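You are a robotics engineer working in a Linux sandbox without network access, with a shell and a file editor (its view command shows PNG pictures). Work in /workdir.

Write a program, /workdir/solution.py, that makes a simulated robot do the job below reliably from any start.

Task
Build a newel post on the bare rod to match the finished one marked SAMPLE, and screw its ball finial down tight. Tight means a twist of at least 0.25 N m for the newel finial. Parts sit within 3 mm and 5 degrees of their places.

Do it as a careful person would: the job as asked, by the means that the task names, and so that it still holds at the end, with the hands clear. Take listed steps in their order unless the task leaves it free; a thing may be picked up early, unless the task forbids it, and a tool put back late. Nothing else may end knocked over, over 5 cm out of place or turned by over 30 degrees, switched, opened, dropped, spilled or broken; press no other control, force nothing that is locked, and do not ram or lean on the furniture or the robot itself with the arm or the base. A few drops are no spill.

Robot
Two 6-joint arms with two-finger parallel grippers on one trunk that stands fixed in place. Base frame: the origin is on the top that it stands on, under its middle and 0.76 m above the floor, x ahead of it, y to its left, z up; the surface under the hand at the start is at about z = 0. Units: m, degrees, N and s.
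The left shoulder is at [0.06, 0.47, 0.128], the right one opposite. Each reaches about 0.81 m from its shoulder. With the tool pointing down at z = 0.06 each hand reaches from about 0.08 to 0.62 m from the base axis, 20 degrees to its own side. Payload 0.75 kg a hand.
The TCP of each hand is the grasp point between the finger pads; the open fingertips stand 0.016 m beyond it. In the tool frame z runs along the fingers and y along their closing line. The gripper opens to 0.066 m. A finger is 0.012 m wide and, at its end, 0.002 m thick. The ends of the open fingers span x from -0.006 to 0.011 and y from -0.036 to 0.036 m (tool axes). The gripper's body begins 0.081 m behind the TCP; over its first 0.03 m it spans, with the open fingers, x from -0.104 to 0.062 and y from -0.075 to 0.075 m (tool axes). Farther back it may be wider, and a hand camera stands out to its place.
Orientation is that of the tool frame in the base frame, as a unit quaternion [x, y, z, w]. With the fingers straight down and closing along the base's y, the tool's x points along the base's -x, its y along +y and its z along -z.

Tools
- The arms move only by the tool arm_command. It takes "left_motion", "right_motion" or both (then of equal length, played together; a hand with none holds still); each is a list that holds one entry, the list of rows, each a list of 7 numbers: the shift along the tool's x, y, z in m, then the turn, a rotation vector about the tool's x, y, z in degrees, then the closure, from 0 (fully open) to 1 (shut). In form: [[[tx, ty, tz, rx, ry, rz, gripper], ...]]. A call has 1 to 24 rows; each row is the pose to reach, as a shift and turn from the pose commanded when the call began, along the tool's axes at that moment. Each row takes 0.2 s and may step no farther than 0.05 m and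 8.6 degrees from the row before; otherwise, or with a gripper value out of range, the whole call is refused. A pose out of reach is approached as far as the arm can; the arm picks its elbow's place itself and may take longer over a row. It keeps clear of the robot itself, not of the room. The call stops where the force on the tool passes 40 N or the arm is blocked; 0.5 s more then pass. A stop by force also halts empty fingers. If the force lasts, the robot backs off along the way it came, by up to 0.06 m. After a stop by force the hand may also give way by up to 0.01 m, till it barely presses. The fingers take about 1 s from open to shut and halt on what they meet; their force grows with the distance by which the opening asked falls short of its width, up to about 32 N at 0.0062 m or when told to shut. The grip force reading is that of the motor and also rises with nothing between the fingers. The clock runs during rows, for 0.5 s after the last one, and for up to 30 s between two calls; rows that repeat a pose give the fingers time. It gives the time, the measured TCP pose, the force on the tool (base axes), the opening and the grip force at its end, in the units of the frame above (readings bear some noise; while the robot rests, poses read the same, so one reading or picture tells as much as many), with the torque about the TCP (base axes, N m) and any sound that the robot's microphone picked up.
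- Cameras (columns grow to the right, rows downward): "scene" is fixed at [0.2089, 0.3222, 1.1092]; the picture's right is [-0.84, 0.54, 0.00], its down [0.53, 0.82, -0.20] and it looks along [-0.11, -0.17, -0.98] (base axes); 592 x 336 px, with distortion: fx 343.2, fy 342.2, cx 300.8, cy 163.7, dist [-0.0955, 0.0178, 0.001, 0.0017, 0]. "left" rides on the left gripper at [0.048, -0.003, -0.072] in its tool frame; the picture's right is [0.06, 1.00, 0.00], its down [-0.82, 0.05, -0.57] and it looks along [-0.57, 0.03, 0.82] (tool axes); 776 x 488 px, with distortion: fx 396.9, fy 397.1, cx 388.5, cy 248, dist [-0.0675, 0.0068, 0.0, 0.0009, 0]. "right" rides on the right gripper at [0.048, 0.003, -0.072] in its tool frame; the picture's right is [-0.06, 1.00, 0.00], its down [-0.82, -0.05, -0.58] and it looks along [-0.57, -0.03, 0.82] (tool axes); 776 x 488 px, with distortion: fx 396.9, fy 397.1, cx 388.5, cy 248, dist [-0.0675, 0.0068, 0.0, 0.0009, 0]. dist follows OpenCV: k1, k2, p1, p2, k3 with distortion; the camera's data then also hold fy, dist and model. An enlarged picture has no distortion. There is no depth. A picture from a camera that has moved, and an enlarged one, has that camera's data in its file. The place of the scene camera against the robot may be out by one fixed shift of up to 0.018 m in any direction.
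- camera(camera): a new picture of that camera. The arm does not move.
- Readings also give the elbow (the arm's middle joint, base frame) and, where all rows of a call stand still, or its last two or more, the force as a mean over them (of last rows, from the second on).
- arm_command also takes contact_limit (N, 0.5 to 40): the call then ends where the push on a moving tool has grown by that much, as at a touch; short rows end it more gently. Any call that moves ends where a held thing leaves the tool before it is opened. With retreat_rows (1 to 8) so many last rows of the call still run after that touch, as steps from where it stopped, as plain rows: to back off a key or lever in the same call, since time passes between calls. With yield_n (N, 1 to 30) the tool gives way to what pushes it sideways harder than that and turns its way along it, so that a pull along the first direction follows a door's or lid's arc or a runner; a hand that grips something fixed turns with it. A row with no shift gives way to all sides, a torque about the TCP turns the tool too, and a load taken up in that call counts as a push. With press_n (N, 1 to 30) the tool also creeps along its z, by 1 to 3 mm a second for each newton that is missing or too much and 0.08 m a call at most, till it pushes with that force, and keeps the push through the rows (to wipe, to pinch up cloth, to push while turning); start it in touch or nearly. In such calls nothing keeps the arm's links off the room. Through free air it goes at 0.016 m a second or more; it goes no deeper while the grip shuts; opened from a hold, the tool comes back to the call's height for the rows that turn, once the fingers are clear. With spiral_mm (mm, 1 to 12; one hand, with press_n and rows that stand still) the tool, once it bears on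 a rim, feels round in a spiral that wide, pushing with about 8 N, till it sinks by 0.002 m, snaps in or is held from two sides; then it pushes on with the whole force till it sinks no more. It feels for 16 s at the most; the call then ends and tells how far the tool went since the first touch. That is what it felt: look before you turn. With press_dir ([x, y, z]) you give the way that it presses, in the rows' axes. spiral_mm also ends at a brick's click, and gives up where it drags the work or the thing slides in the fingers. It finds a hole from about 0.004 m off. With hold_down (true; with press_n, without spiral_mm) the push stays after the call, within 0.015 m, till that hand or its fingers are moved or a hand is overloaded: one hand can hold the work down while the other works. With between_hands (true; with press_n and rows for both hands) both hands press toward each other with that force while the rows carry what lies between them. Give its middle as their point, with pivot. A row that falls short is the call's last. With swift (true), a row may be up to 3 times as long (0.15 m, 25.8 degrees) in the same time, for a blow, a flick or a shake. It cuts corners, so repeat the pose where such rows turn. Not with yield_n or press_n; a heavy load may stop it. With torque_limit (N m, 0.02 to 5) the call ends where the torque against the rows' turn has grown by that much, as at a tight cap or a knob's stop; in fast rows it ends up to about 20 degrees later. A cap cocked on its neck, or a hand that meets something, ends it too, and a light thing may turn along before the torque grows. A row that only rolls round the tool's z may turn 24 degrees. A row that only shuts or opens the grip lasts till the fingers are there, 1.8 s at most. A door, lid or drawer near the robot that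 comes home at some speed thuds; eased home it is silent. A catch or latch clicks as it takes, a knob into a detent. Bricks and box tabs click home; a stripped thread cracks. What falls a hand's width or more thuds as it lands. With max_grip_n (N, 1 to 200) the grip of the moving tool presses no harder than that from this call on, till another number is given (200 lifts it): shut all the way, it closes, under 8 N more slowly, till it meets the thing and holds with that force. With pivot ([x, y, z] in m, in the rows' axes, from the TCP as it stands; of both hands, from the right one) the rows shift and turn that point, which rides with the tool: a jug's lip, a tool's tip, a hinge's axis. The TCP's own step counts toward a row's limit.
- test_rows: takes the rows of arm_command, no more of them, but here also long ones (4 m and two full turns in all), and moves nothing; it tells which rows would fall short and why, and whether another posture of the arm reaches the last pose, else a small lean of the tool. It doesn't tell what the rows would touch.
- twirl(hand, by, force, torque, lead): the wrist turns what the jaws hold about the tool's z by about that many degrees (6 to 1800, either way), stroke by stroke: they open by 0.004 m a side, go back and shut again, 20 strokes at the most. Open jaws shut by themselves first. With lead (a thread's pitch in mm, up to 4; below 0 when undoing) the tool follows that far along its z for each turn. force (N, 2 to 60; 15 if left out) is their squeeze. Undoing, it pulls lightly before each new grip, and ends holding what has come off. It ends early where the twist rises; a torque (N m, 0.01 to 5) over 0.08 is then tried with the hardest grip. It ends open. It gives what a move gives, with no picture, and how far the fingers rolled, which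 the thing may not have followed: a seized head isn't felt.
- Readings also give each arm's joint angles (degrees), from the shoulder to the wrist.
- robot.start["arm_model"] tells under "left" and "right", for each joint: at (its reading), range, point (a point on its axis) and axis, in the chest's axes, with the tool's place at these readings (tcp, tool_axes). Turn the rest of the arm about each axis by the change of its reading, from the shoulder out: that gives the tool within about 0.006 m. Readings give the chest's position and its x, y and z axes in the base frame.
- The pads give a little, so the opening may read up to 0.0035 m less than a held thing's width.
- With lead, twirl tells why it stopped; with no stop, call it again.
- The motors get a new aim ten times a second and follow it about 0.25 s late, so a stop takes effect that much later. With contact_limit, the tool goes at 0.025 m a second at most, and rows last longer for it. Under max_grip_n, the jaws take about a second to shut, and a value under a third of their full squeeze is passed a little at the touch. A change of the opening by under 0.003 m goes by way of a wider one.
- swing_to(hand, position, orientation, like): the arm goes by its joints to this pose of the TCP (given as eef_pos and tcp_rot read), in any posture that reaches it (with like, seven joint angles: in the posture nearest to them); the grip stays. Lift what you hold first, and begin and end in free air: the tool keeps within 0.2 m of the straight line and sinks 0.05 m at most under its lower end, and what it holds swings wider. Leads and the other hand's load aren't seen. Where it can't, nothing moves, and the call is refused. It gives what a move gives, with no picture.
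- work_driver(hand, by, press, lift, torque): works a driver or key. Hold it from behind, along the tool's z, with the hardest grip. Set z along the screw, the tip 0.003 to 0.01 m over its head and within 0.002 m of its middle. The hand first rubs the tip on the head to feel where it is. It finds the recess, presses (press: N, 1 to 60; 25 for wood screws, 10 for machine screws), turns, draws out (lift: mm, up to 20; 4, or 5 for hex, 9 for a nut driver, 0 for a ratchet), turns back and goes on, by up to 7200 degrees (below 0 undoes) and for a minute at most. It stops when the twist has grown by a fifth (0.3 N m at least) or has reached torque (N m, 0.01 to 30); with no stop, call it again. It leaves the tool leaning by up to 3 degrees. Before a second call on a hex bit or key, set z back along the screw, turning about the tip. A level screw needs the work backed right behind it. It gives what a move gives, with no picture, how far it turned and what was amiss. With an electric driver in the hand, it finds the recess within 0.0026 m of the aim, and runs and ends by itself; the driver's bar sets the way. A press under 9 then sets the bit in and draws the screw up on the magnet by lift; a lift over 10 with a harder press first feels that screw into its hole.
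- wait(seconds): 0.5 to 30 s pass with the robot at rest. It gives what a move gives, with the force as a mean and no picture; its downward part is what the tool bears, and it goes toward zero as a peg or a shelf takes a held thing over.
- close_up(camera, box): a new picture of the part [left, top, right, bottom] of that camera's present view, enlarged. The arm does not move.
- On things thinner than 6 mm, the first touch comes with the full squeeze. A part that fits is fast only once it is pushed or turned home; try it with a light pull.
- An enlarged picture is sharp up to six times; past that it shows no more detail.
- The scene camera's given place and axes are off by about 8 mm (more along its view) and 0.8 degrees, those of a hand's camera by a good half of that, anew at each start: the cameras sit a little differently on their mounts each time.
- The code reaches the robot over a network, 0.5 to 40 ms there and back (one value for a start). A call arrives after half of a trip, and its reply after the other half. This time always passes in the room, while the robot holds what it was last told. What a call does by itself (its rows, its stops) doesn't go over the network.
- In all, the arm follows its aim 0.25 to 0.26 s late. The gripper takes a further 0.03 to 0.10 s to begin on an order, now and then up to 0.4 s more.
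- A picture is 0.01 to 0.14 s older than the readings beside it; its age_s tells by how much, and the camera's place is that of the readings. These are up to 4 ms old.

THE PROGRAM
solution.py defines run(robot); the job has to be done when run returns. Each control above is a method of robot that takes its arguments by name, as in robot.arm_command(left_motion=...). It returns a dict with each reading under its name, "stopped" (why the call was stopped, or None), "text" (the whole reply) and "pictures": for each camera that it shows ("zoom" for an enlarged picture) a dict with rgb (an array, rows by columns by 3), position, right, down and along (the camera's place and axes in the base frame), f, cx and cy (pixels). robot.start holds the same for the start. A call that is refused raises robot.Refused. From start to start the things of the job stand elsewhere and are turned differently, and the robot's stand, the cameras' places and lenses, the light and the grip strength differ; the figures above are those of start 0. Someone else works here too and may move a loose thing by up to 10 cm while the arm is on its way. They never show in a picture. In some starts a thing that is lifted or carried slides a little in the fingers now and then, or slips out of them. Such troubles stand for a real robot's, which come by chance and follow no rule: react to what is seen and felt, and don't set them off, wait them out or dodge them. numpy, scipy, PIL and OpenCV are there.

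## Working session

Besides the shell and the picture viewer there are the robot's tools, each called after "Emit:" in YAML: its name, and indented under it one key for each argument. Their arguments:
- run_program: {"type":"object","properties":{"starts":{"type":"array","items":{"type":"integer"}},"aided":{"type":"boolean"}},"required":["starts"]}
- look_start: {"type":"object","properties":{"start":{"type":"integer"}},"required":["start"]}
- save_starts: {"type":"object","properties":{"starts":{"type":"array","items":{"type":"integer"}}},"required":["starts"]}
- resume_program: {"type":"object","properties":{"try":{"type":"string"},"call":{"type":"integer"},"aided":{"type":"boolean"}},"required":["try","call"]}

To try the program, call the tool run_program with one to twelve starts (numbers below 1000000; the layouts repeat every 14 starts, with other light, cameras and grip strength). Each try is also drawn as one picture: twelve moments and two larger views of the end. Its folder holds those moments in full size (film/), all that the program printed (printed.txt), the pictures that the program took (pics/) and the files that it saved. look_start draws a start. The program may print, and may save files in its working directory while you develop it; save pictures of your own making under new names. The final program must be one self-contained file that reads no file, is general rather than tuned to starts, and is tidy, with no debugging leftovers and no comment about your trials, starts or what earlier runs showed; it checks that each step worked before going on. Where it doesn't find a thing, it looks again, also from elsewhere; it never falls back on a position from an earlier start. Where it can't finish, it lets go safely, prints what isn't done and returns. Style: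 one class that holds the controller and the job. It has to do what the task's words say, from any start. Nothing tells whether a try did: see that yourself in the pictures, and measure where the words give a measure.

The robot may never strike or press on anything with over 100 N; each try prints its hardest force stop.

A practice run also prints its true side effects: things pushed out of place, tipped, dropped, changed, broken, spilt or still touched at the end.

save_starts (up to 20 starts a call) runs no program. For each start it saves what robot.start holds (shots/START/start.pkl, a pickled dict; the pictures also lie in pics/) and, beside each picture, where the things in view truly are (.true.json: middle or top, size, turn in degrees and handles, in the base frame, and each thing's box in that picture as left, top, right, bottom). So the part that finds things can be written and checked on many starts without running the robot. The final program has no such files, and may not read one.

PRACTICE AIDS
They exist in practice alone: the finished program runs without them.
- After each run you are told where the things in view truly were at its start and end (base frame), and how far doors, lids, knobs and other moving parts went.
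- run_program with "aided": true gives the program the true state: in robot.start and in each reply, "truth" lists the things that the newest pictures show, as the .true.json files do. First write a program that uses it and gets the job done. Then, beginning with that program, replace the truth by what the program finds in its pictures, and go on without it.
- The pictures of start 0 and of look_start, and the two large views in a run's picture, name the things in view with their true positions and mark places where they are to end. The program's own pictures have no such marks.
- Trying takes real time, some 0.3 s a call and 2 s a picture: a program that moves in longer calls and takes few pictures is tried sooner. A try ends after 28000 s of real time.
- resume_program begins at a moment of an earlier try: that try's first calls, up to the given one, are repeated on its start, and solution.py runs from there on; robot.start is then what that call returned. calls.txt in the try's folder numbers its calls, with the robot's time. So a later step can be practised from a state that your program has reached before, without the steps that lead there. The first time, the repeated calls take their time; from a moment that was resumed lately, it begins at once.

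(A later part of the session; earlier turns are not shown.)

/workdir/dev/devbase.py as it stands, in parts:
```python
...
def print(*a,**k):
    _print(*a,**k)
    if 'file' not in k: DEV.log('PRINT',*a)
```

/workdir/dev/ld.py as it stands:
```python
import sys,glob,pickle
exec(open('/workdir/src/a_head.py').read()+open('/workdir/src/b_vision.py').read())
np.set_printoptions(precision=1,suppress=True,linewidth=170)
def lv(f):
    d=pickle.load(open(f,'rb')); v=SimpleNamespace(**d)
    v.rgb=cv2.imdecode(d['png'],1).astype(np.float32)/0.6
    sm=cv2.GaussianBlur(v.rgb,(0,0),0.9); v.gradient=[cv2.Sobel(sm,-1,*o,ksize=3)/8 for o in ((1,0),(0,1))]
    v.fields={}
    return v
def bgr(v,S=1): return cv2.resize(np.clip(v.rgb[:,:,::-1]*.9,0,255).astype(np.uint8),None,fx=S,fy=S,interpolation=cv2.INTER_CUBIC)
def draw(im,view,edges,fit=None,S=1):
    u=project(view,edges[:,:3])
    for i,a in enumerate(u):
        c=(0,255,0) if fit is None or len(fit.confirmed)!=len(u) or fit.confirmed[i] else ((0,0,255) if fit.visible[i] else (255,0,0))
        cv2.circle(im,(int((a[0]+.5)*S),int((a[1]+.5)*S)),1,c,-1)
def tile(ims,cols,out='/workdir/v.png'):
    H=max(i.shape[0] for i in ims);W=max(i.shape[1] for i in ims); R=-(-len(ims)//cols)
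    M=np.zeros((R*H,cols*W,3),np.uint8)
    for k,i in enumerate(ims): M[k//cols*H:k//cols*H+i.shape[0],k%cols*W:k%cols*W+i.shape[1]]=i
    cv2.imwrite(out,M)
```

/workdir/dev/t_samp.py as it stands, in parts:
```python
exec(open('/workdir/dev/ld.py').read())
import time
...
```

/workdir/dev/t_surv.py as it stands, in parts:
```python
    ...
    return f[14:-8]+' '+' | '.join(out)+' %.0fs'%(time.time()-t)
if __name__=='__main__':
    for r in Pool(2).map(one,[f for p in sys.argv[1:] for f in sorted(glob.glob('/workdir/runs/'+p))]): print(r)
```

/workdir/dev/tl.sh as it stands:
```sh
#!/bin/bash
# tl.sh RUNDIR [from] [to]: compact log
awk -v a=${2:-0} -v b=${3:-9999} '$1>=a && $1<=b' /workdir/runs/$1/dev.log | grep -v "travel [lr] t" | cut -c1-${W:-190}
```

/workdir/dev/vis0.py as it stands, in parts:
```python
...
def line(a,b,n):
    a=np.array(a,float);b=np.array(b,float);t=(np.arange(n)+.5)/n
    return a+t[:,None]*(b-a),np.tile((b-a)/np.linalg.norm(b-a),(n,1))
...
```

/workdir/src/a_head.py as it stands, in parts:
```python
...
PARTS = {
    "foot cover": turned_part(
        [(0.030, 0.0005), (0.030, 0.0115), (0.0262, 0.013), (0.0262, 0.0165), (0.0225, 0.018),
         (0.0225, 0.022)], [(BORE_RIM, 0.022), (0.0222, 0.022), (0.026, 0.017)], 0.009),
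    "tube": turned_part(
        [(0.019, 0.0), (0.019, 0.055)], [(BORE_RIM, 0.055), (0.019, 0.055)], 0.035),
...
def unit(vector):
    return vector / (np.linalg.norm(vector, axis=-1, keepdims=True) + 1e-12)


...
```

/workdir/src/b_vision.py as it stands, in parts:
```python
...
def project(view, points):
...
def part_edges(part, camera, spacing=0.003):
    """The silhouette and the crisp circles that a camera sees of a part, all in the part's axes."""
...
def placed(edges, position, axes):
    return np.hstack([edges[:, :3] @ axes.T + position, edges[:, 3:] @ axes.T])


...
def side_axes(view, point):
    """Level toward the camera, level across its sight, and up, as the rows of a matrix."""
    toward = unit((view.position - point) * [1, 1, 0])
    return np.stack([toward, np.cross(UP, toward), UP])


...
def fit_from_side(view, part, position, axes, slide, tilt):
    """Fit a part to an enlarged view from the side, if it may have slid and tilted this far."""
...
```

```bash
cd /workdir && dev/tl.sh 020_start1 18 130
```

```text
19 fit_post [126.5 -27.8   2.2] tip [129.8 -19.3 239. ] yaw 3.9 0.98 0.99
21 fit_post [123.9 -25.8   5. ] tip [131.4 -13.5 241.5] yaw 4.0 0.98 0.98
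23 fit_post [125.4 -23.3  -3.3] tip [132.1 -16.7 233.5] yaw 3.1 0.98 0.94
23 CAL True [-0.   0.1 -0.1 -2.4  0.5  1.6] [-0.1 -0.2 -0. ] [ 44.8  -8.3 -76.4] [145.  -11.9   0. ]
23 ===== foot cover real 71
25 LOOSE {'foot cover': ([92, 127, 15], 2), 'tube': ([163, 290, 15], 5), 'collar': ([33, 289, 15], 4), 'urn': ([163, 205, 15], 5), 'bead': ([81, 224, 15], 4), 'neck ring': ([19, 168, 15], 4)
25 PLAN foot cover rod az -160 grip 0 40 room 15.2
27 fit_post [156.9 -16.2   0.8] tip [156.  -20.1 237.8] yaw 4.2 0.90 0.81
29 fit_post [144.7 -12.2   0.3] tip [145.1 -11.9 237.3] yaw 5.9 0.99 0.98
32 pick l t 88.0 p [ 84.4 128.1 132.3] az -0 lean 39.9 F [-1.3, -0.9, 5.3] Mz 0.19 w 65.9 0.1  
33 fit_part [ 95.6 127.4   5.4] 0.78 col 1.0
34 pick l t 89.9 p [ 88.9 127.4  66.6] az 0 lean 40.1 F [-1.9, -2.2, 4.5] Mz 0.16 w 65.9 0.1  
35 fit_part [ 93.1 126.7  13.6] 0.69 col 1.0
36 pick l t 91.4 p [ 87.4 126.4  49.7] az 0 lean 40.2 F [-0.3, -2.3, 5.1] Mz 0.2 w 65.9 0.0  
37 fit_part [ 93.1 126.8  16.5] 0.68 col 1.0
38 pick l t 93.3 p [ 86.3 126.2  32.9] az 0 lean 40.1 F [0.0, -2.2, 5.4] Mz 0.19 w 65.9 0.0  
39 fit_part [ 93.1 126.8  16.5] 0.77 col 1.0
40 pick>settle l t 94.4 p [ 86.1 127.7  31.9] az -0 lean 40.0 F [-0.1, -6.8, -6.8] Mz -0.19 w 65.9 0.1  
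41 pick>set_jaws l t 95.9 p [ 85.1 128.1  32.3] az -0 lean 39.6 F [-2.9, -7.4, -0.3] Mz -0.01 w 59.0 32.8 {'max_grip_n': 200} 
42 fit_part [ 92.5 128.1  17.1] 0.85 col 1.0
43 pick>rise l t 98.7 p [ 82.8 128.8 196. ] az -0 lean 39.4 F [0.9, 0.0, -6.7] Mz -0.16 w 59.0 33.0  
46 fit_post [157.8 -18.2   2.9] tip [155.4 -19.3 239.9] yaw 4.2 0.93 0.83
47 thread l t 109.5 p [153.6 -11.1 273.8] az -160 lean 39.3 F [10.8, -22.3, 8.0] Mz -0.21 w 58.7 32.4  
48 fit_tip [ 0.   0.1 -0.1] 0.68
48 fit_from_side [-3.3 -3.1 -7.2] [-0.5 -0.2 -0. ] 0.35 col 1.0
48 WATCH True corr [-4.1 -1.5 -7.2] [-0.  0.  0.] foot-tip [-2.4 -3.2 14.1] tilt 0.4 true (array([ 1., -2., 19.]), 1)
49 thread l t 111.5 p [155.7  -8.3 270.4] az -160 lean 39.8 F [9.9, -22.0, 7.1] Mz -0.16 w 58.7 31.6  
50 fit_tip [-0.1  0.1 -0.1] 0.68
50 fit_from_side [0.3 1.5 3.5] [ 0.3 -1.   0. ] 0.47 col 1.0
50 WATCH True corr [0.8 0.3 3.5] [ 0.4 -1.   0. ] foot-tip [ 0.3 -0.2 14.2] tilt 0.8 true (array([ 3.,  1., 17.]), 0)
51 thread>settle l t 112.9 p [155.5  -8.9 260. ] az -160 lean 40.7 F [10.4, -20.4, 5.5] Mz -0.18 w 58.7 31.6  
52 thread>settle l t 113.6 p [155.3  -8.7 261.1] az -160 lean 40.6 F [9.8, -20.8, 5.6] Mz -0.11 w 58.7 31.9  
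53 thread>settle l t 114.4 p [154.7  -7.7 260.8] az -160 lean 40.7 F [10.6, -21.6, 6.5] Mz -0.16 w 58.7 32.0  
54 thread>settle l t 115.1 p [154.8  -7.7 260.9] az -160 lean 40.7 F [-7.1, 14.1, -7.0] Mz 0.12 w 58.7 32.0  
55 thread l t 117.5 p [153.8  -7.6 250.9] az -160 lean 41.0 F [7.6, -20.0, 9.4] Mz -0.17 w 58.7 31.9  
56 fit_from_side [ 0.3 -2.5  1.9] [-0.6  0.3 -0. ] 0.44 col 1.0
56 WATCH True corr [-0.8 -0.3  1.9] [-0.2  0.5 -0. ] foot-tip [-2.6 -0.4 -3.1] tilt 1.5 true (array([ 1.,  1., -4.]), 2)
57 thread l t 119.1 p [156.7  -7.  271.4] az -160 lean 40.1 F [-9.7, 17.5, -9.0] Mz 0.14 w 58.7 32.0  
58 thread l t 120.1 p [158.2  -9.8 267. ] az -160 lean 40.0 F [-7.9, 17.9, -7.8] Mz -0.18 w 58.7 32.0  
59 fit_tip [-0.   0.  -0.1] 0.75
59 fit_from_side [ 3.1 -0.1  0.5] [0.4 0.  0. ] 0.57 col 1.0
59 WATCH True corr [2.6 0.9 0.5] [ 0.1 -0.1  0. ] foot-tip [ 4.5 -1.2 13.2] tilt 0.3 true (array([ 5., -1., 13.]), 0)
60 thread>settle l t 121.4 p [154.2 -10.5 257.8] az -160 lean 40.2 F [11.1, -19.9, 6.9] Mz -0.18 w 58.7 31.9  
61 thread l t 123.7 p [153.4 -10.3 240.8] az -160 lean 40.2 F [10.4, -18.3, 6.3] Mz -0.15 w 58.7 32.0  
62 fit_from_side [ 1.8  0.9 -0.4] [ 0.3 -0.3 -0. ] 0.33 col 1.0
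62 WATCH False corr [0. 0. 0.] [0. 0. 0.] foot-tip [ -0.3  -1.6 -13. ] tilt 0.1 true (array([  1.,  -1., -13.]), 0)
63 lower l t 125.5 p [153.3  -9.5 222.8] az -160 lean 40.2 F [9.3, -17.5, 2.7] Mz -0.2 w 58.7 31.1  
64 lower>pivot_held>set_jaws l t 126.9 p [153.5  -9.6 222.6] az -160 lean 40.0 F [6.7, -13.0, 2.1] Mz -0.2 w 59.3 7.3 {'max_grip_n': 5} 
65 lower>pivot_held l t 128.2 p [153.5  -8.8 222. ] az -160 lean 45.1 F [2.6, -5.7, 3.9] Mz -0.16 w 59.3 7.0  
66 lower>pivot_held>set_jaws l t 129.6 p [153.5  -8.8 221.8] az -160 lean 45.3 F [0.5, -2.3, 3.6] Mz -0.11 w 58.7 30.6 {'max_grip_n': 200} 
67 lower l t 131.5 p [153.4  -9.3 189.7] az -160 lean 45.4 F [-0.4, -1.9, 5.6] Mz -0.21 w 58.7 30.8  
68 lower l t 133.5 p [153.6  -9.4 158. ] az -160 lean 45.2 F [0.1, -2.8, 5.1] Mz -0.17 w 58.7 30.5  
69 lower l t 135.6 p [153.7  -9.3 124.2] az -160 lean 45.3 F [1.2, -2.5, 5.1] Mz -0.24 w 58.7 30.7  
70 lower l t 137.6 p [153.6  -9.8  92. ] az -160 lean 45.3 F [1.0, -2.0, 4.9] Mz -0.17 w 58.7 30.9  
71 lower l t 139.8 p [153.4  -9.6  58.1] az -160 lean 45.4 F [-0.5, -2.3, 5.0] Mz -0.21 w 58.7 30.6  
72 lower l t 141.7 p [153.7 -10.1  26.9] az -160 lean 45.4 F [1.1, -2.3, 5.3] Mz -0.25 w 58.7 31.0  
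73 free_hand>set_jaws l t 143.2 p [155.6  -9.7  24.5] az -160 lean 45.4 F [3.2, -4.4, 3.9] Mz -0.2 w 66.3 0.0 {'max_grip_n': 200} 
74 free_hand l t 145.4 p [197.1   4.6  67.6] az -159 lean 45.3 F [-0.5, 0.7, -7.3] Mz 0.22 w 66.3 0.0  
75 free_hand>rise l t 148.2 p [196.8   5.1 270. ] az -159 lean 45.6 F [-11.4, 15.9, -8.6] Mz 0.21 w 66.3 0.0  
77 fit_post [157.  -16.    1.2] tip [156.2 -19.9 238.1] yaw 4.2 0.88 0.76
78 fit_from_side [ 0.7 -3.2 -2.2] [-1.  -0.2  0. ] 0.60 col 1.0
78 ===== tube real 171
80 LOOSE {'tube': ([163, 290, 15], 5), 'collar': ([33, 289, 15], 4), 'urn': ([163, 205, 15], 5), 'bead': ([81, 224, 15], 4), 'neck ring': ([19, 168, 15], 4), 'finial': ([173, 119, 15], 5)}
80 PLAN tube rod az -134 grip -115 44 room 20.0
82 fit_post [156.  -16.1   1.1] tip [156.4 -20.4 238. ] yaw 4.0 0.87 0.76
84 fit_post [144.2 -12.3   0. ] tip [144.7 -11.8 237. ] yaw 6.0 0.96 0.93
86 pick l t 166.0 p [166.1 296.3 154.2] az -115 lean 44.4 F [-1.0, -0.7, 6.2] Mz -0.21 w 54.1 0.1  
87 fit_part [160.3 287.9  10.2] 0.87 col 1.0
88 MOVED tube [0.16, 0.285, 0.043] -> [0.102, 0.284, 0.043] tilt 0 yaw -90.0
88 pick l t 167.7 p [163.6 295.3  95.4] az -115 lean 44.4 F [1.0, 2.0, 7.3] Mz -0.2 w 54.1 0.1  
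89 fit_part [165.6 292.7   5.6] 0.39 col 1.0
89 PRINT Setback: the tube isn't where it was.
90 free_hand>set_jaws l t 169.6 p [163.2 294.8  93.9] az -115 lean 44.3 F [2.0, 1.3, 4.0] Mz -0.1 w 66.0 0.0 {'max_grip_n': 200} 
91 free_hand>rise l t 171.9 p [160.5 295.1 271.7] az -115 lean 44.0 F [1.7, -0.3, -6.2] Mz 0.16 w 66.0 0.0  
93 fit_post [156.5 -15.9   0.7] tip [156.3 -20.5 237.6] yaw 4.0 0.87 0.79
94 fit_from_side [-6.3 -4.8  8.8] [ 1.1  0.5 -0. ] 0.28 col 1.0
96 fit_post [156.9 -17.2   1.6] tip [154.4 -19.4 238.6] yaw 3.9 0.95 0.89
97 fit_from_side [ 1.8  2.8 -5.9] [-1.1 -0.1 -0. ] 0.14 col 1.0
99 fit_post [157.6 -15.8   1.1] tip [156.3 -19.9 238. ] yaw 4.3 0.89 0.78
100 fit_from_side [ 1.1  0.3 -7.5] [-0.8 -0.4  0. ] 0.27 col 1.0
102 LOOSE {'collar': ([33, 289, 15], 4), 'urn': ([163, 205, 15], 5), 'bead': ([81, 224, 15], 4), 'neck ring': ([19, 168, 15], 4), 'finial': ([173, 119, 15], 5), 'tube': ([104, 287, 15], 3)}
102 PLAN tube rod az -134 grip -140 44 room 18.0
104 fit_post [155.8 -16.    0.7] tip [156.  -20.6 237.6] yaw 4.1 0.87 0.79
106 fit_post [144.4 -12.6   0.1] tip [144.7 -12.  237.1] yaw 6.0 0.95 0.93
108 pick l t 195.5 p [110.5 292.1 153.9] az -140 lean 44.5 F [-0.7, 0.2, 5.7] Mz -0.19 w 53.8 0.1  
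109 fit_part [102.1 286.4  10.5] 0.87 col 1.0
110 pick l t 197.2 p [108.4 291.2  95.8] az -140 lean 44.2 F [1.2, 1.6, 5.8] Mz -0.18 w 53.8 0.1  
111 fit_part [102.9 286.1  12.9] 0.90 col 1.0
112 pick l t 199.0 p [108.3 291.5  71.7] az -140 lean 44.3 F [2.6, 0.8, 5.2] Mz -0.24 w 53.8 0.2  
113 fit_part [103.2 286.5  13.6] 0.91 col 1.0
114 pick l t 200.9 p [109.2 291.5  54. ] az -140 lean 44.2 F [0.7, -1.7, 6.9] Mz -0.2 w 53.8 0.1  
115 fit_part [103.3 286.5  14.2] 0.83 col 1.0
116 pick>settle l t 201.9 p [110.2 291.7  55.1] az -140 lean 43.6 F [8.0, -4.6, -4.4] Mz -0.04 w 53.8 0.1  
117 pick>set_jaws l t 203.7 p [110.  291.8  55.1] az -140 lean 43.5 F [7.4, -5.1, 0.3] Mz 0.09 w 37.0 32.5 {'max_grip_n': 200} 
118 fit_part [103.6 286.4  14.1] 0.83 col 1.0
119 pick>rise l t 205.9 p [109.  292.3 194.4] az -140 lean 43.2 F [1.9, -2.0, -7.5] Mz 0.13 w 37.0 33.1  
121 fit_post [156.7 -17.2   1. ] tip [152.8 -16.9 238. ] yaw 4.0 0.82 0.74
122 thread l t 211.1 p [150.9  -7.8 299.4] az -134 lean 43.2 F [8.4, -15.8, 5.6] Mz -0.14 w 37.0 32.8  
123 fit_tip [0.1 0.2 1. ] 0.66
123 fit_from_side [ 1.  -2.   1.7] [-0.6 -0.4 -0. ] 0.93 col 1.0
123 WATCH True corr [-0.5 -0.5  1.7] [-0.1  0.1 -0. ] foot-tip [-0.  -2.2 23. ] tilt 0.3 true (array([ 1., -2., 22.]), 0)
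124 thread l t 213.0 p [151.3  -6.3 286.6] az -134 lean 43.1 F [8.3, -15.8, 4.8] Mz -0.14 w 36.9 33.0  
125 fit_tip [-0.1  0.1 -0. ] 0.68
125 fit_from_side [ 1.5 -0.8 -0.3] [ 0.1 -0.2 -0. ] 0.79 col 1.0
125 WATCH True corr [ 0.3  0.3 -0.3] [ 0.1 -0.1  0. ] foot-tip [ 0.8 -0.3  9.9] tilt 0.4 true (array([2., 0., 9.]), 0)
126 thread>settle l t 214.3 p [151.4  -6.3 281.6] az -134 lean 43.2 F [8.7, -15.2, 4.5] Mz -0.18 w 36.9 32.8  
127 thread>settle l t 215.0 p [151.4  -6.2 281.5] az -134 lean 43.3 F [7.7, -15.3, 4.9] Mz -0.19 w 36.9 32.3  
128 thread>settle l t 215.8 p [150.6  -6.2 280.9] az -134 lean 43.4 F [7.0, -16.0, 5.3] Mz -0.21 w 36.9 32.6  
129 thread l t 218.1 p [150.8  -5.6 264.8] az -133 lean 43.5 F [8.1, -14.1, 4.9] Mz -0.22 w 36.9 32.6  
130 fit_from_side [ 1.1 -1.2 -0.2] [-0.1 -0.   0. ] 0.81 col 1.0
130 WATCH True corr [-0.1 -0.1 -0.2] [-0.  0. -0.] foot-tip [  0.1   0.1 -12.1] tilt 0.1 true (array([  1.,   0., -13.]), 1)
```

```bash
cd /workdir && grep -h "PLAN\|PRINT\|MOVED\|=====" runs/020_start1/dev.log runs/020_start2/dev.log | cut -c1-170; grep -B9 -m1 "way down to the bead" runs/020_start1/dev.log | cut -c1-170
```

```text
23 ===== foot cover real 71
25 PLAN foot cover rod az -160 grip 0 40 room 15.2
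78 ===== tube real 171
80 PLAN tube rod az -134 grip -115 44 room 20.0
88 MOVED tube [0.16, 0.285, 0.043] -> [0.102, 0.284, 0.043] tilt 0 yaw -90.0
89 PRINT Setback: the tube isn't where it was.
102 PLAN tube rod az -134 grip -140 44 room 18.0
142 ===== collar real 276
144 PLAN collar rod az -134 grip 25 40 room 14.2
157 PRINT Setback: the left arm was stopped: stopped in row 5 (left hand): the force on the tool passed its limit at 40 N (the readings are from after the stop); the comm
162 PLAN collar rod az -135 grip 15 35 room 15.2
175 PRINT Setback: the left arm was stopped: stopped in row 5 (left hand): the force on the tool passed its limit at 42 N (the readings are from after the stop); the comm
180 PLAN collar rod az -135 grip 15 35 room 15.2
193 PRINT Setback: the left arm was stopped: stopped in row 5 (left hand): the force on the tool passed its limit at 40 N (the readings are from after the stop); the comm
198 PLAN collar rod az -135 grip 15 35 room 15.5
242 ===== urn real 480
244 PLAN urn rod az -134 grip -100 44 room 17.6
285 ===== bead real 563
287 PLAN bead rod az -134 grip -115 44 room 20.3
297 PRINT Setback: the hand met something on its way down to the bead.
301 PLAN bead rod az -135 grip -115 44 room 22.1
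311 PRINT Setback: the hand met something on its way down to the bead.
315 PLAN bead rod az -135 grip -115 44 room 22.0
327 PRINT Setback: the hand met something on its way down to the bead.
331 PLAN bead rod az -135 grip -115 44 room 21.8
337 PRINT Setback: the hand met something on its way down to the bead.
341 PLAN bead rod az -135 grip -115 44 room 21.8
347 PRINT Setback: the hand met something on its way down to the bead.
351 PLAN bead rod az -135 grip -115 44 room 21.8
357 PRINT Setback: the hand met something on its way down to the bead.
359 PRINT FAILED the bead couldn't be fitted
    s.checkpoint(name); s.log('=====',name,'real %.0f'%(time.time()-s.t0)); super().fit(name)
360 PRINT real 708
21 ===== foot cover real 63
27 PLAN foot cover rod az -136 grip 5 40 room 14.1
76 ===== tube real 172
78 PLAN tube rod az -138 grip -125 44 room 18.6
97 PRINT Setback: the plate isn't where it was.
105 PLAN tube rod az -138 grip -125 44 room 16.1
147 ===== collar real 289
149 PLAN collar rod az -138 grip 25 40 room 15.1
158 MOVED collar [0.017, 0.293, 0.023] -> [0.001, 0.254, 0.023] tilt 0 yaw -88.0
159 PRINT Setback: the collar isn't where it was.
179 PLAN collar rod az -138 grip 15 40 room 16.2
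240 PRINT Setback: the collar didn't go onto the rod.
250 PLAN collar rod az -138 grip 15 44 room 15.4
263 PRINT Setback: the hand met something on its way down to the collar.
268 PLAN collar rod az -136 grip 5 35 room 15.2
313 ===== urn real 611
315 PLAN urn rod az -138 grip -100 44 room 18.2
357 ===== bead real 701
359 PLAN bead rod az -138 grip -120 44 room 17.9
369 PRINT Setback: the hand met something on its way down to the bead.
373 PLAN bead rod az -136 grip -120 44 room 19.8
383 PRINT Setback: the hand met something on its way down to the bead.
387 PLAN bead rod az -136 grip -120 44 room 19.6
397 PRINT Setback: the hand met something on its way down to the bead.
401 PLAN bead rod az -136 grip -120 44 room 19.6
411 PRINT Setback: the hand met something on its way down to the bead.
415 PLAN bead rod az -136 grip -120 44 room 19.3
421 PRINT Setback: the hand met something on its way down to the bead.
425 PLAN bead rod az -136 grip -120 44 room 19.3
431 PRINT Setback: the hand met something on its way down to the bead.
433 PRINT FAILED the bead couldn't be fitted
    s.checkpoint(name); s.log('=====',name,'real %.0f'%(time.time()-s.t0)); super().fit(name)
434 PRINT real 842
289 fit_post [157.3 -16.6   0.8] tip [152.5 -16.5 237.8] yaw 4.1 0.81 0.72
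290 sight_tip>travel l t 464.6 p [178.7   4.2 275. ] az -134 lean 43.8 F [-7.5, 12.5, -7.0] Mz 0.21 w 65.8 0.0  stops so far: 3, the hardest at 42 N
291 fit_post [144.2 -12.4  -0. ] tip [144.5 -12.  237. ] yaw 6.0 0.90 0.90
292 pick>travel l t 468.6 p [ 83.1 231.7 207.3] az -115 lean 44.7 F [4.7, -8.1, 3.6] Mz 0.01 w 65.8 0.0  stops so far: 3, the hardest at 42 N
293 pick l t 469.8 p [ 83.1 230.7 141.2] az -116 lean 43.8 F [0.6, 1.1, 6.4] Mz -0.21 w 65.8 0.1  stops so far: 3, the hardest at 42 N
294 fit_part [ 80.3 223.   16.8] 1.00 col 1.0
295 pick l t 471.6 p [ 81.7 231.5  88. ] az -116 lean 44.0 F [0.5, 1.6, 7.1] Mz -0.23 w 65.8 0.1  stops so far: 3, the hardest at 42 N
296 fit_part [ 80.3 222.8  16.7] 1.00 col 1.0
297 pick l t 472.8 p [ 80.9 230.9  79.5] az -116 lean 44.0 F [-0.1, -0.1, 7.3] Mz -0.25 w 65.8 0.0  left hand out of reach, approached as far as the arm can: row 2 (row 2
297 PRINT Setback: the hand met something on its way down to the bead.
```

```bash
cd /workdir && grep "^297 pick" runs/020_start1/dev.log; grep "^29[567] " runs/020_start1/joints.log; grep -c "out of reach" runs/020*/dev.log; grep -h "out of reach" runs/020*/dev.log | cut -c1-75,130-420 | head; sed -n '/^145 /,/^158 /p' runs/020_start1/dev.log | cut -c1-150; dev/tl.sh 020_start2 90 98;  dev/tl.sh 020_start2 192 264 | grep "WATCH\|fit_\|pick"
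```

```text
297 pick l t 472.8 p [ 80.9 230.9  79.5] az -116 lean 44.0 F [-0.1, -0.1, 7.3] Mz -0.25 w 65.8 0.0  left hand out of reach, approached as far as the arm can: row 2 (row 2: the arm would meet the robot's body; short by 0.005 m and 0.0 degrees) | stops so far: 3, the hardest at 42 N
295 l 471.6 0 4 53.97 -37.456 150.506 51.118 53.887 91.653 54.773 -28.733 157.887 61.423 43.738 76.097 54.074 -29.358 157.964 62.074 44.684 75.227
297 l 472.8 0 4 54.074 -29.358 157.964 62.074 44.684 75.227 54.813 -22.917 160.495 69.79 39.729 64.897 54.279 -27.281 158.831 64.717 43.346 71.641
runs/020_start1/dev.log:4
runs/020_start2/dev.log:4
297 pick l t 472.8 p [ 80.9 230.9  79.5] az -116 lean 44.0 F [-0.1, -0.1, 7ached as far as the arm can: row 2 (row 2: the arm would meet the robot's body; short by 0.005 m and 0.0 degrees) | stops so far: 3, the hardest at 42 N
311 pick l t 492.6 p [ 79.6 241.4  81.1] az -115 lean 41.4 F [2.6, 1.6, 5.0hed as far as the arm can: row 1 (row 1: the arm would meet the robot's body; short by 0.005 m and 1.0 degrees) | stops so far: 3, the hardest at 42 N
325 pick l t 513.0 p [ 73.3 272.3  68.7] az -114 lean 35.5 F [7.9, -7.0, -0ached as far as the arm can: row 3 (row 3: the arm would meet the robot's body; short by 0.008 m and 1.0 degrees) | stops so far: 3, the hardest at 42 N
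327 pick l t 514.2 p [ 65.2 294.1  74.6] az -114 lean 31.9 F [3.9, -5.8, -5ched as far as the arm can: row 1 (row 1: the arm would meet the robot's body; short by 0.006 m and 1.0 degrees) | stops so far: 3, the hardest at 42 N
369 pick l t 570.1 p [ 71.6 235.9  73.6] az -120 lean 43.8 F [1.1, -0.5, 6.ched as far as the arm can: row 3 (row 3: the arm would meet the robot's body; short by 0.004 m and 0.0 degrees)
383 pick l t 589.3 p [ 69.  245.7  78.7] az -119 lean 42.4 F [3.4, -0.2, 4.ched as far as the arm can: row 2 (row 2: the arm would meet the robot's body; short by 0.007 m and 0.0 degrees)
397 pick l t 607.9 p [ 64.9 267.9  72.8] az -118 lean 38.2 F [4.7, -9.6, 1.ched as far as the arm can: row 2 (row 2: the arm would meet the robot's body; short by 0.004 m and 0.0 degrees)
411 pick l t 626.6 p [ 56.7 299.9  80.2] az -118 lean 34.6 F [3.5, -8.8, 1.hed as far as the arm can: row 1 (row 1: the arm would meet the robot's body; short by 0.006 m and 1.0 degrees)
145 watch_post>travel r t 244.2 p [ 313.7 -175.1  222.2] az -44 lean -33.9 F [13.7, 7.5, 3.0] Mz 0.17 w 66.1 0.1  
146 fit_post [156.3 -15.9   0.9] tip [156.6 -20.9 237.8] yaw 4.0 0.91 0.80
147 sight_tip>travel l t 247.4 p [177.5   4.1 272.6] az -134 lean 39.8 F [-6.8, 12.1, -6.5] Mz 0.18 w 65.5 0.0  
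148 fit_post [144.  -12.4  -0. ] tip [144.6 -12.1 237. ] yaw 6.0 0.94 0.92
149 pick>travel l t 253.0 p [ 14.2 256.7 209.9] az 58 lean 22.6 F [-0.1, -2.6, 3.7] Mz -0.01 w 65.5 0.0  
150 pick>travel l t 254.5 p [ 24.2 285.9 191.2] az 26 lean 40.3 F [0.2, -1.0, 2.7] Mz -0.03 w 65.5 0.1  
151 pick l t 255.5 p [ 25.1 285.6 130.7] az 25 lean 40.5 F [0.2, -1.1, 4.5] Mz -0.01 w 65.5 0.1  
152 fit_part [ 31.7 285.9  10.2] 0.93 col 1.0
153 pick l t 257.2 p [ 26.1 283.   72. ] az 25 lean 40.3 F [-1.6, -0.8, 4.8] Mz 0.09 w 65.5 0.1  
154 fit_part [ 34.5 286.8   1.4] 0.85 col 1.0
155 pick l t 259.0 p [ 29.1 282.8  38.8] az 25 lean 40.1 F [-2.0, -0.8, 6.0] Mz 0.13 w 65.5 0.2  
156 fit_part [ 34.  286.8   3.8] 0.82 col 1.0
157 pick l t 261.1 p [ 28.6 282.5  30. ] az 25 lean 40.2 F [-0.6, 1.8, 2.7] Mz -0.02 w 65.6 0.4  stops so far: 1, the hardest at 40 N | stopped in row
157 PRINT Setback: the left arm was stopped: stopped in row 5 (left hand): the force on the tool passed its limit at 40 N (the readings are from after
158 free_hand>set_jaws l t 262.5 p [ 28.6 282.5  30. ] az 25 lean 40.2 F [0.2, 1.2, 1.7] Mz -0.1 w 65.5 0.3 {'max_grip_n': 200} stops so far: 1, the h
90 pick l t 165.6 p [150.5 304.   53.2] az -125 lean 44.0 F [3.5, 1.9, 6.2] Mz -0.18 w 54.4 0.0  
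91 fit_part [145.1 298.1  13.3] 0.75 col 1.0
92 pick>settle l t 166.7 p [148.9 304.7  52.8] az -125 lean 44.1 F [1.5, -1.5, 4.2] Mz 0.23 w 54.4 0.1  
93 pick>set_jaws l t 168.4 p [148.6 304.7  52.8] az -125 lean 44.1 F [2.0, 0.3, 5.5] Mz 0.07 w 36.4 28.4 {'max_grip_n': 200} 
94 fit_part [144.4 299.   13.6] 0.72 col 1.0
95 pick>rise l t 170.8 p [147.4 304.7 194.5] az -125 lean 43.3 F [1.1, -0.9, -9.1] Mz 0.21 w 36.4 27.6  
97 fit_post [122.9 -21.5  -0.4] tip [119.5 -17.6 236.6] yaw 1.7 0.84 0.63
97 PRINT Setback: the plate isn't where it was.
98 free_hand>rise l t 175.9 p [144.6 -19.9 301.3] az -138 lean 43.1 F [-6.3, 15.9, -10.5] Mz 0.13 w 36.4 28.0  
192 pick l t 317.4 p [-10.1 247.7  30.7] az 15 lean 39.9 F [-3.3, -2.1, 4.6] Mz 0.12 w 66.0 0.0  
193 fit_part [ -3.  251.   14.7] 0.91 col 1.0
194 pick>settle l t 318.4 p [ -9.9 248.9  31.1] az 15 lean 40.2 F [-4.5, -8.1, -6.4] Mz -0.14 w 66.0 0.0  
195 pick>set_jaws l t 320.1 p [ -9.7 249.5  31.6] az 16 lean 40.2 F [-1.9, -5.9, 0.2] Mz -0.08 w 49.4 28.4 {'max_grip_n': 200} 
196 fit_part [ -2.8 251.3  14.9] 0.95 col 1.0
197 pick>rise l t 322.7 p [-12.5 250.2 195.8] az 15 lean 40.1 F [0.6, -0.6, -8.0] Mz -0.06 w 49.4 28.1  
200 fit_post [120.4 -18.2  -3.1] tip [121.9 -20.  233.9] yaw 1.7 0.90 0.79
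202 fit_tip [-1.9 -1.8  1.8] 0.55
202 fit_from_side [1.6 2.3 0.5] [-0.6  0.2  0. ] 0.60 col 0.8
202 WATCH True corr [2.  1.9 0.5] [-0.4  0.4  0. ] foot-tip [ 3.2  1.8 20.6] tilt 0.3 true (array([ 1., -1., 21.]), 1)
204 fit_tip [ 0.2 -0.1 -2. ] 0.61
204 fit_from_side [-1.1  0.8  1.9] [ 0.2 -0.1 -0. ] 0.67 col 0.8
204 WATCH True corr [-0.2 -0.2  1.9] [ 0.2 -0.2 -0. ] foot-tip [-0.9  1.2 11.4] tilt 0.5 true (array([-3., -1.,  9.]), 1)
208 fit_from_side [ 1.9  1.4 -2. ] [ 1.6 -1.2 -0. ] 0.23 col 0.7
208 WATCH False corr [0. 0. 0.] [0. 0. 0.] foot-tip [-3.6 -3.  -1.9] tilt 1.8 true (array([-6., -5., -8.]), 12)
211 fit_tip [ 0.1 -0.3  1.9] 0.59
211 fit_from_side [ 2.1  1.4 -5.3] [-1.5  1.3  0. ] 0.33 col 0.7
211 WATCH False corr [0. 0. 0.] [0. 0. 0.] foot-tip [ 2.7 -0.7 13.3] tilt 0.4 true (array([ 0., -3.,  6.]), 13)
216 fit_from_side [ 0.8  1.  -3.4] [ 3.3 -3.4  0. ] 0.24 col 0.6
216 WATCH False corr [0. 0. 0.] [0. 0. 0.] foot-tip [-0.4 -1.3 -3.2] tilt 1.2 true (array([-3., -3., -9.]), 13)
219 fit_tip [ 0.3 -0.2 -2. ] 0.73
219 fit_from_side [ 0.7  1.1 -1.2] [ 3.4 -4.6 -0. ] 0.28 col 0.6
219 WATCH False corr [0. 0. 0.] [0. 0. 0.] foot-tip [-2.1  0.3  8.2] tilt 0.5 true (array([-4., -2.,  1.]), 14)
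224 fit_from_side [ 1.1  1.2 -1.6] [ 2.8 -2.8  0. ] 0.20 col 0.6
224 WATCH False corr [0. 0. 0.] [0. 0. 0.] foot-tip [-3.6  0.4 -1.8] tilt 1.7 true (array([-6., -1., -8.]), 12)
227 fit_tip [ 0.3 -0.2  2.1] 0.66
227 fit_from_side [ 5.1  4.2 -3. ] [-0.5 -0.1 -0. ] 0.33 col 0.6
227 WATCH False corr [0. 0. 0.] [0. 0. 0.] foot-tip [ 2.3 -3.1 14.1] tilt 0.4 true (array([ 0., -5.,  7.]), 14)
233 fit_from_side [1.9 1.7 0.5] [-3.4  3.   0. ] 0.26 col 0.6
233 WATCH False corr [0. 0. 0.] [0. 0. 0.] foot-tip [-0.3 -2.3 -2.2] tilt 1.2 true (array([-3., -4., -9.]), 13)
236 fit_tip [ 0.3 -0.1 -1.9] 0.75
236 fit_from_side [ 1.5  1.9 -1. ] [-2.7  2.5  0. ] 0.26 col 0.6
236 WATCH False corr [0. 0. 0.] [0. 0. 0.] foot-tip [-2.3  2.8 10.8] tilt 0.3 true (array([-4.,  1.,  4.]), 14)
239 fit_from_side [ 0.1  0.7 -2.6] [ 1.7 -1.6  0. ] 0.25 col 0.7
239 WATCH False corr [0. 0. 0.] [0. 0. 0.] foot-tip [-4.9  1.5 -0.7] tilt 1.7 true (array([-7.,  0., -7.]), 12)
252 fit_post [120.9 -18.2  -2.8] tip [122.5 -20.2 234.1] yaw 1.7 0.88 0.75
254 fit_post [136.2 -20.9  -0.2] tip [136.7 -20.4 236.8] yaw 0.4 0.94 0.89
257 pick l t 412.3 p [-14.  248.3 136.4] az 16 lean 44.1 F [-2.1, -1.2, 5.2] Mz 0.02 w 66.0 0.0  
258 fit_part [ -3.2 250.    8.7] 0.89 col 1.0
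259 pick l t 414.2 p [ -8.8 247.7  68.3] az 15 lean 44.3 F [-3.4, -2.1, 4.2] Mz 0.08 w 66.0 0.1  
260 fit_part [ -0.8 251.1   1.2] 0.79 col 1.0
261 pick l t 416.1 p [ -6.8 248.4  37.4] az 15 lean 44.1 F [-1.6, -2.7, 4.8] Mz 0.14 w 66.0 0.0  
262 fit_part [ -1.7 251.1   3.8] 0.81 col 1.0
263 pick l t 417.9 p [ -7.  248.8  29.1] az 15 lean 44.3 F [-2.8, 1.6, 34.1] Mz 0.28 w 66.0 0.0  
```

```bash
cd /workdir && cat > dev/t_watch.py <<'E'
exec(open('/workdir/dev/ld.py').read())
import os
def load(f):
    a=pickle.load(open(f,'rb')); return lv(f.replace('args_','view_').replace('_fit_from_side','')),a
if __name__=='__main__':
  ims=[]
  for p in sys.argv[1:]:
    for f in sorted(glob.glob('/workdir/runs/'+p+'*_fit_from_side.pkl')):
        v,a=load(f); name=[n for n in PARTS if PARTS[n].height==a[0].height and abs(PARTS[n].radius-a[0].radius)<.001][0]; a[0]=PARTS[name]
        fit=fit_from_side(v,*a); im=bgr(v)
        draw(im,v,placed(part_edges(a[0],(v.position-fit.position)@fit.axes,.0015),fit.position,fit.axes),fit)
        im=im[::-1,::-1].copy(); cv2.putText(im,'%s %.2f'%(os.path.basename(f)[5:8],fit.support),(5,20),0,.7,(0,255,255),2); ims.append(im)
  print(ims[0].shape); tile(ims,3)
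E
python3 dev/t_watch.py 020_start1/args_048 020_start1/args_050 020_start1/args_062 020_start1/args_078 020_start1/args_125 '020_start2/args_20[0-5]' '020_start2/args_21[0-3]'
```

```text
(487, 776, 3)
```

View /workdir/v.png

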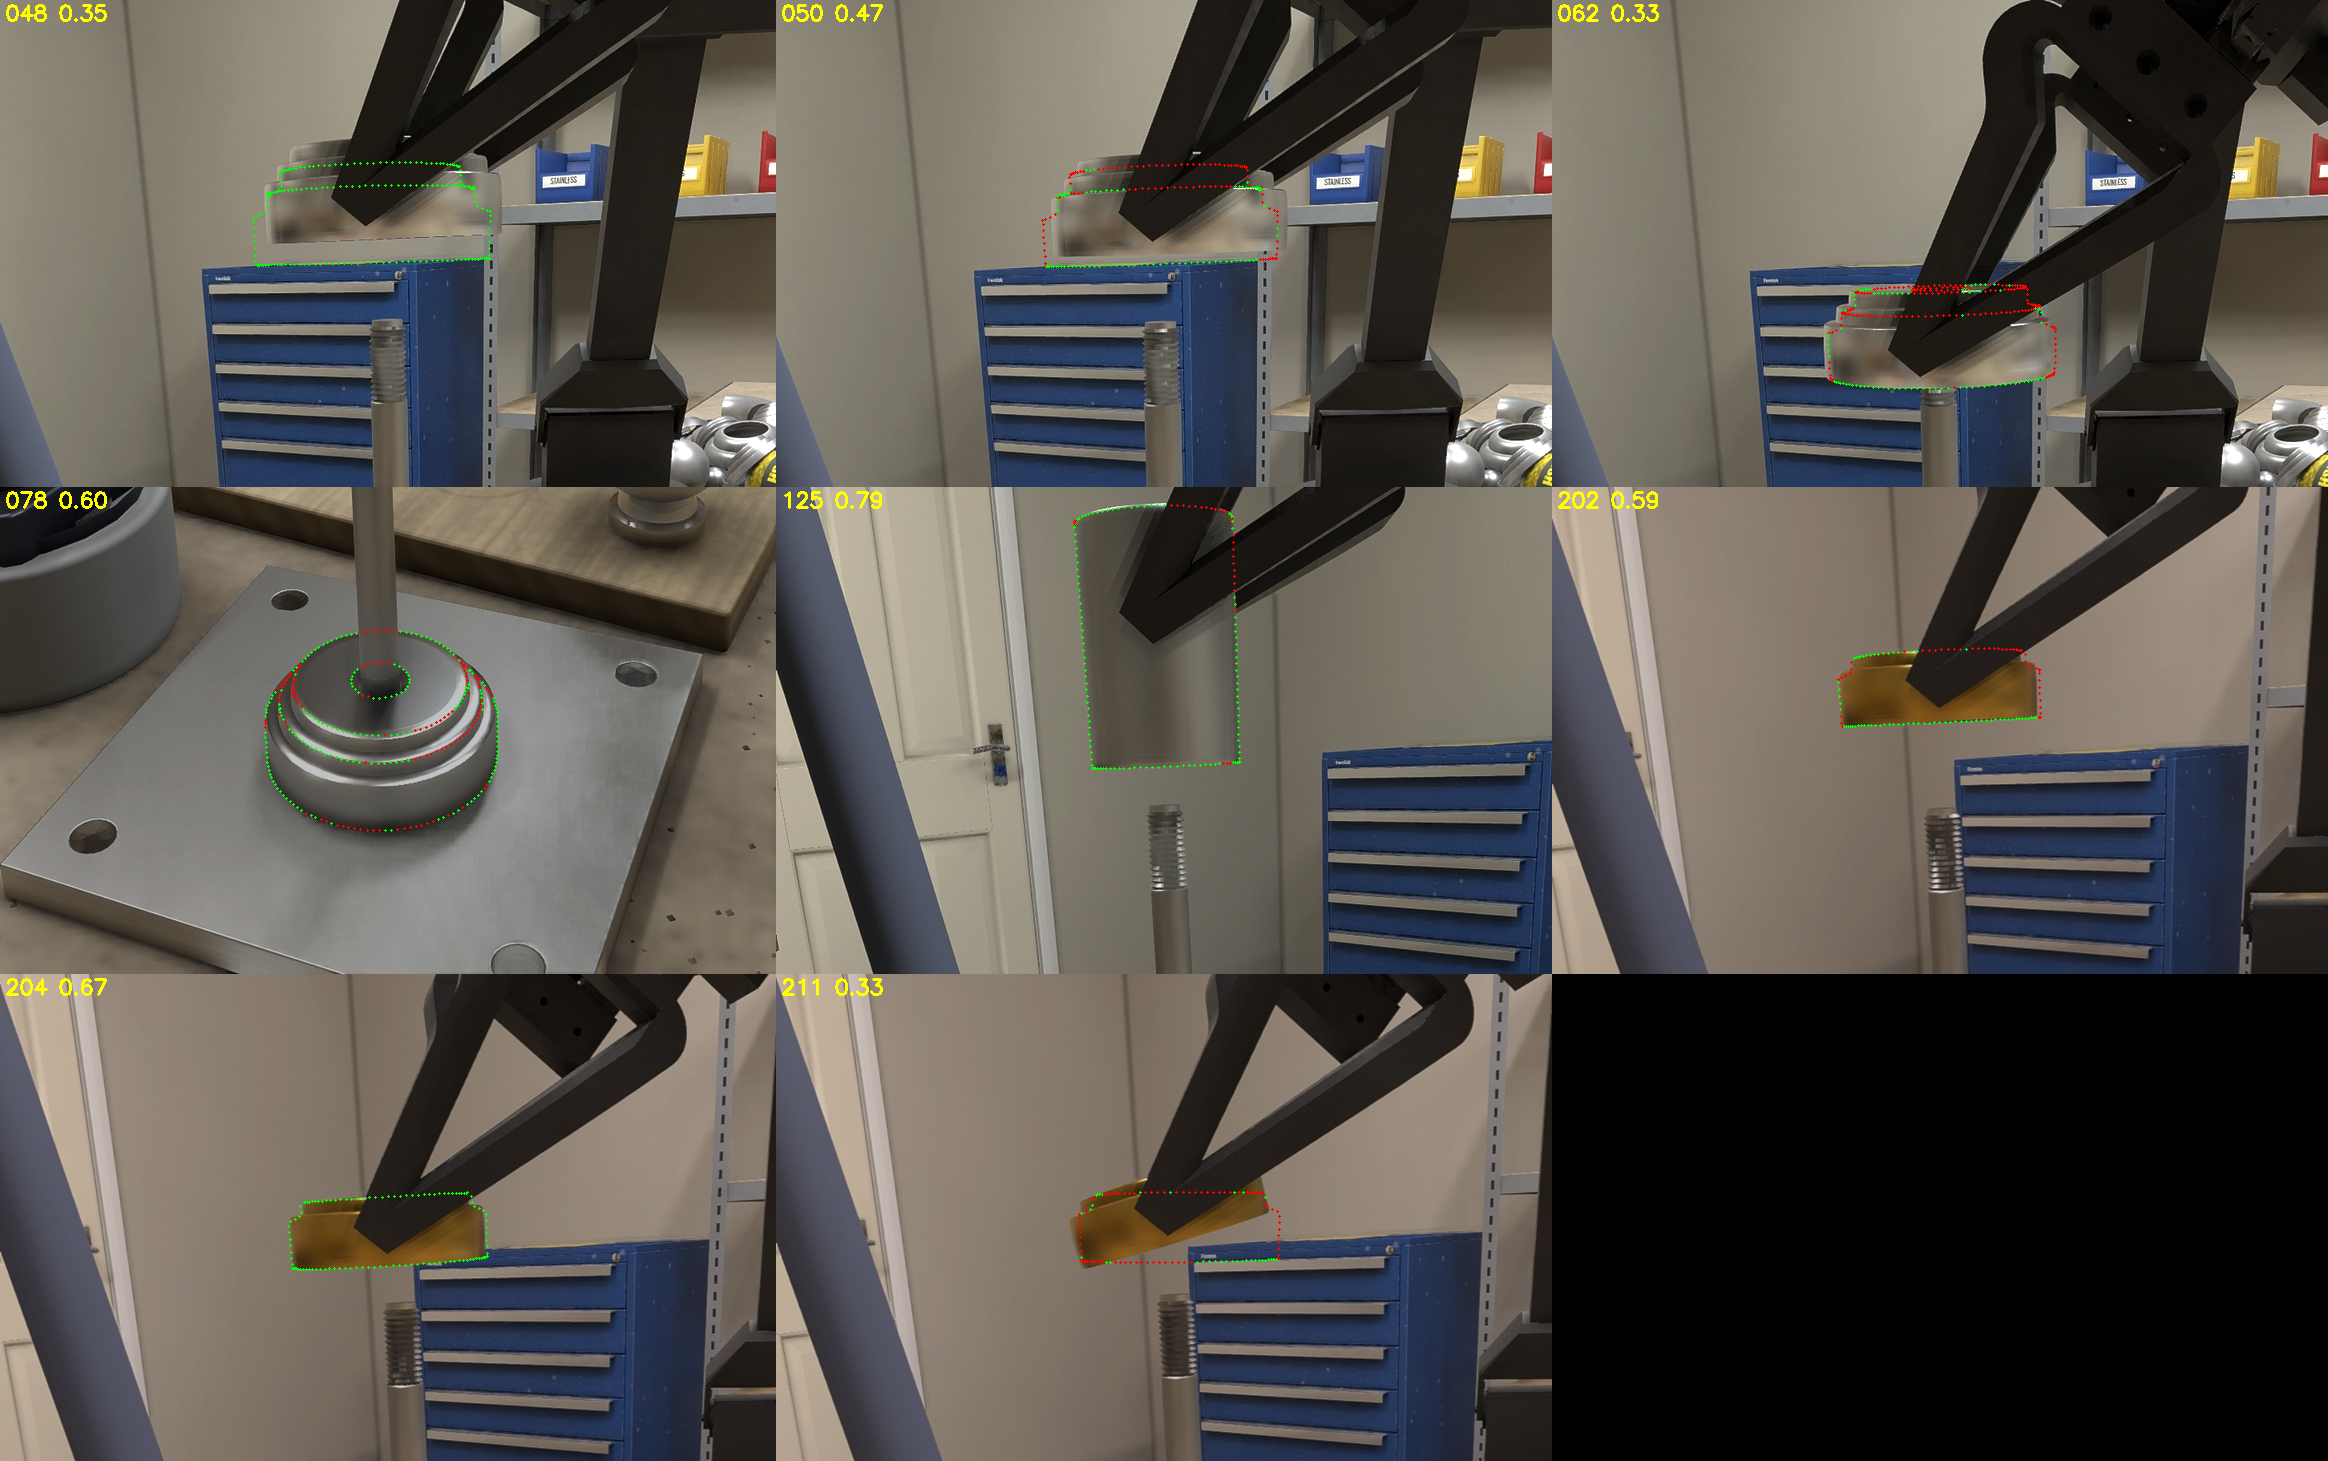

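```bash
cd /workdir && ls runs/020_start1 | grep view | grep -i "watch_held\|height" | tr '\n' ' '; cat > /tmp/a.py <<'E'
exec(open('/workdir/dev/t_watch.py').read().split("if __name__")[0])
def rect(v,foot,axes,half=.034,lo=-.004,hi=.026,S=.00005):
    t,a,_=side_axes(v,foot); a=unit(a-axes[:,2]*(a@axes[:,2]))
    u=np.arange(-half,half,S); z=np.arange(hi,lo,-S)
    P=foot+u[None,:,None]*a+z[:,None,None]*axes[:,2]
    im=cv2.remap(v.rgb,project(v,P).astype(np.float32),None,cv2.INTER_CUBIC); im=np.clip(im[:,:,::-1]*1.1,0,255).astype(np.uint8).copy()
    for k in range(int(lo*1000),int(hi*1000)+1):
        y=int((hi-k/1000)/S); cv2.line(im,(0,y),(25 if k%5==0 else 10,y),(0,0,255),1)
    return im,lambda r,h:(int((r+half)/S),int((hi-h)/S))
ims=[]
for p in sys.argv[1:]:
    f=glob.glob('/workdir/runs/'+p+'*_fit_from_side.pkl')[0]; v,a=load(f); fit=fit_from_side(v,*a); part=a[0]
    im,px=rect(v,fit.position,fit.axes,hi=part.height+.004,S=.00008)
    for s in (-1,1): cv2.polylines(im,[np.array([px(s*r,h) for r,h in part.outline])],False,(0,255,0),1)
    print(p,fit.support,(v.position-fit.position)[2]); ims.append(im)
tile(ims,2)
E
python3 /tmp/a.py 020_start1/args_059 020_start2/args_204 $(cd runs; ls 020_start2/args_0[45]*from_side* | sed -n 2p | cut -c1-19) $(cd runs; ls 020_start1/args_2[12]*from_side* | sed -n 2p | cut -c1-19) $(cd runs; ls 020_start1/args_2[67]*from_side* | sed -n 2p | cut -c1-19) $(cd runs; ls 020_start2/args_3[34]*from_side* | sed -n 2p | cut -c1-19)
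```

```text
view_048_thread-watch_held-watch_held.pkl view_050_thread-watch_held-watch_held.pkl view_056_thread-watch_held-watch_held.pkl view_059_thread-watch_held-watch_held.pkl view_062_thread-watch_held-watch_held.pkl view_078_is_fitted-height_on_rod.pkl view_094_is_fitted-height_on_rod.pkl view_097_is_fitted-height_on_rod.pkl view_100_is_fitted-height_on_rod.pkl view_123_thread-watch_held-watch_held.pkl view_125_thread-watch_held-watch_held.pkl view_130_thread-watch_held-watch_held.pkl view_142_is_fitted-height_on_rod.pkl view_222_thread-watch_held-watch_held.pkl view_224_thread-watch_held-watch_held.pkl view_228_thread-watch_held-watch_held.pkl view_242_is_fitted-height_on_rod.pkl view_266_thread-watch_held-watch_held.pkl view_268_thread-watch_held-watch_held.pkl view_272_thread-watch_held-watch_held.pkl view_282_is_fitted-height_on_rod.pkl view_285_is_fitted-height_on_rod.pkl 020_start1/args_059 0.5693069306930693 0.00601036174223657
020_start2/args_204 0.672566371681416 0.009820910822255224
020_start2/args_052 0.4827586206896552 0.012883300448363222
020_start1/args_224 0.6929824561403509 0.002892400103857079
020_start1/args_268 0.5325443786982249 0.009636785355834426
020_start2/args_338 0.5722543352601156 0.012643614943472992
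```

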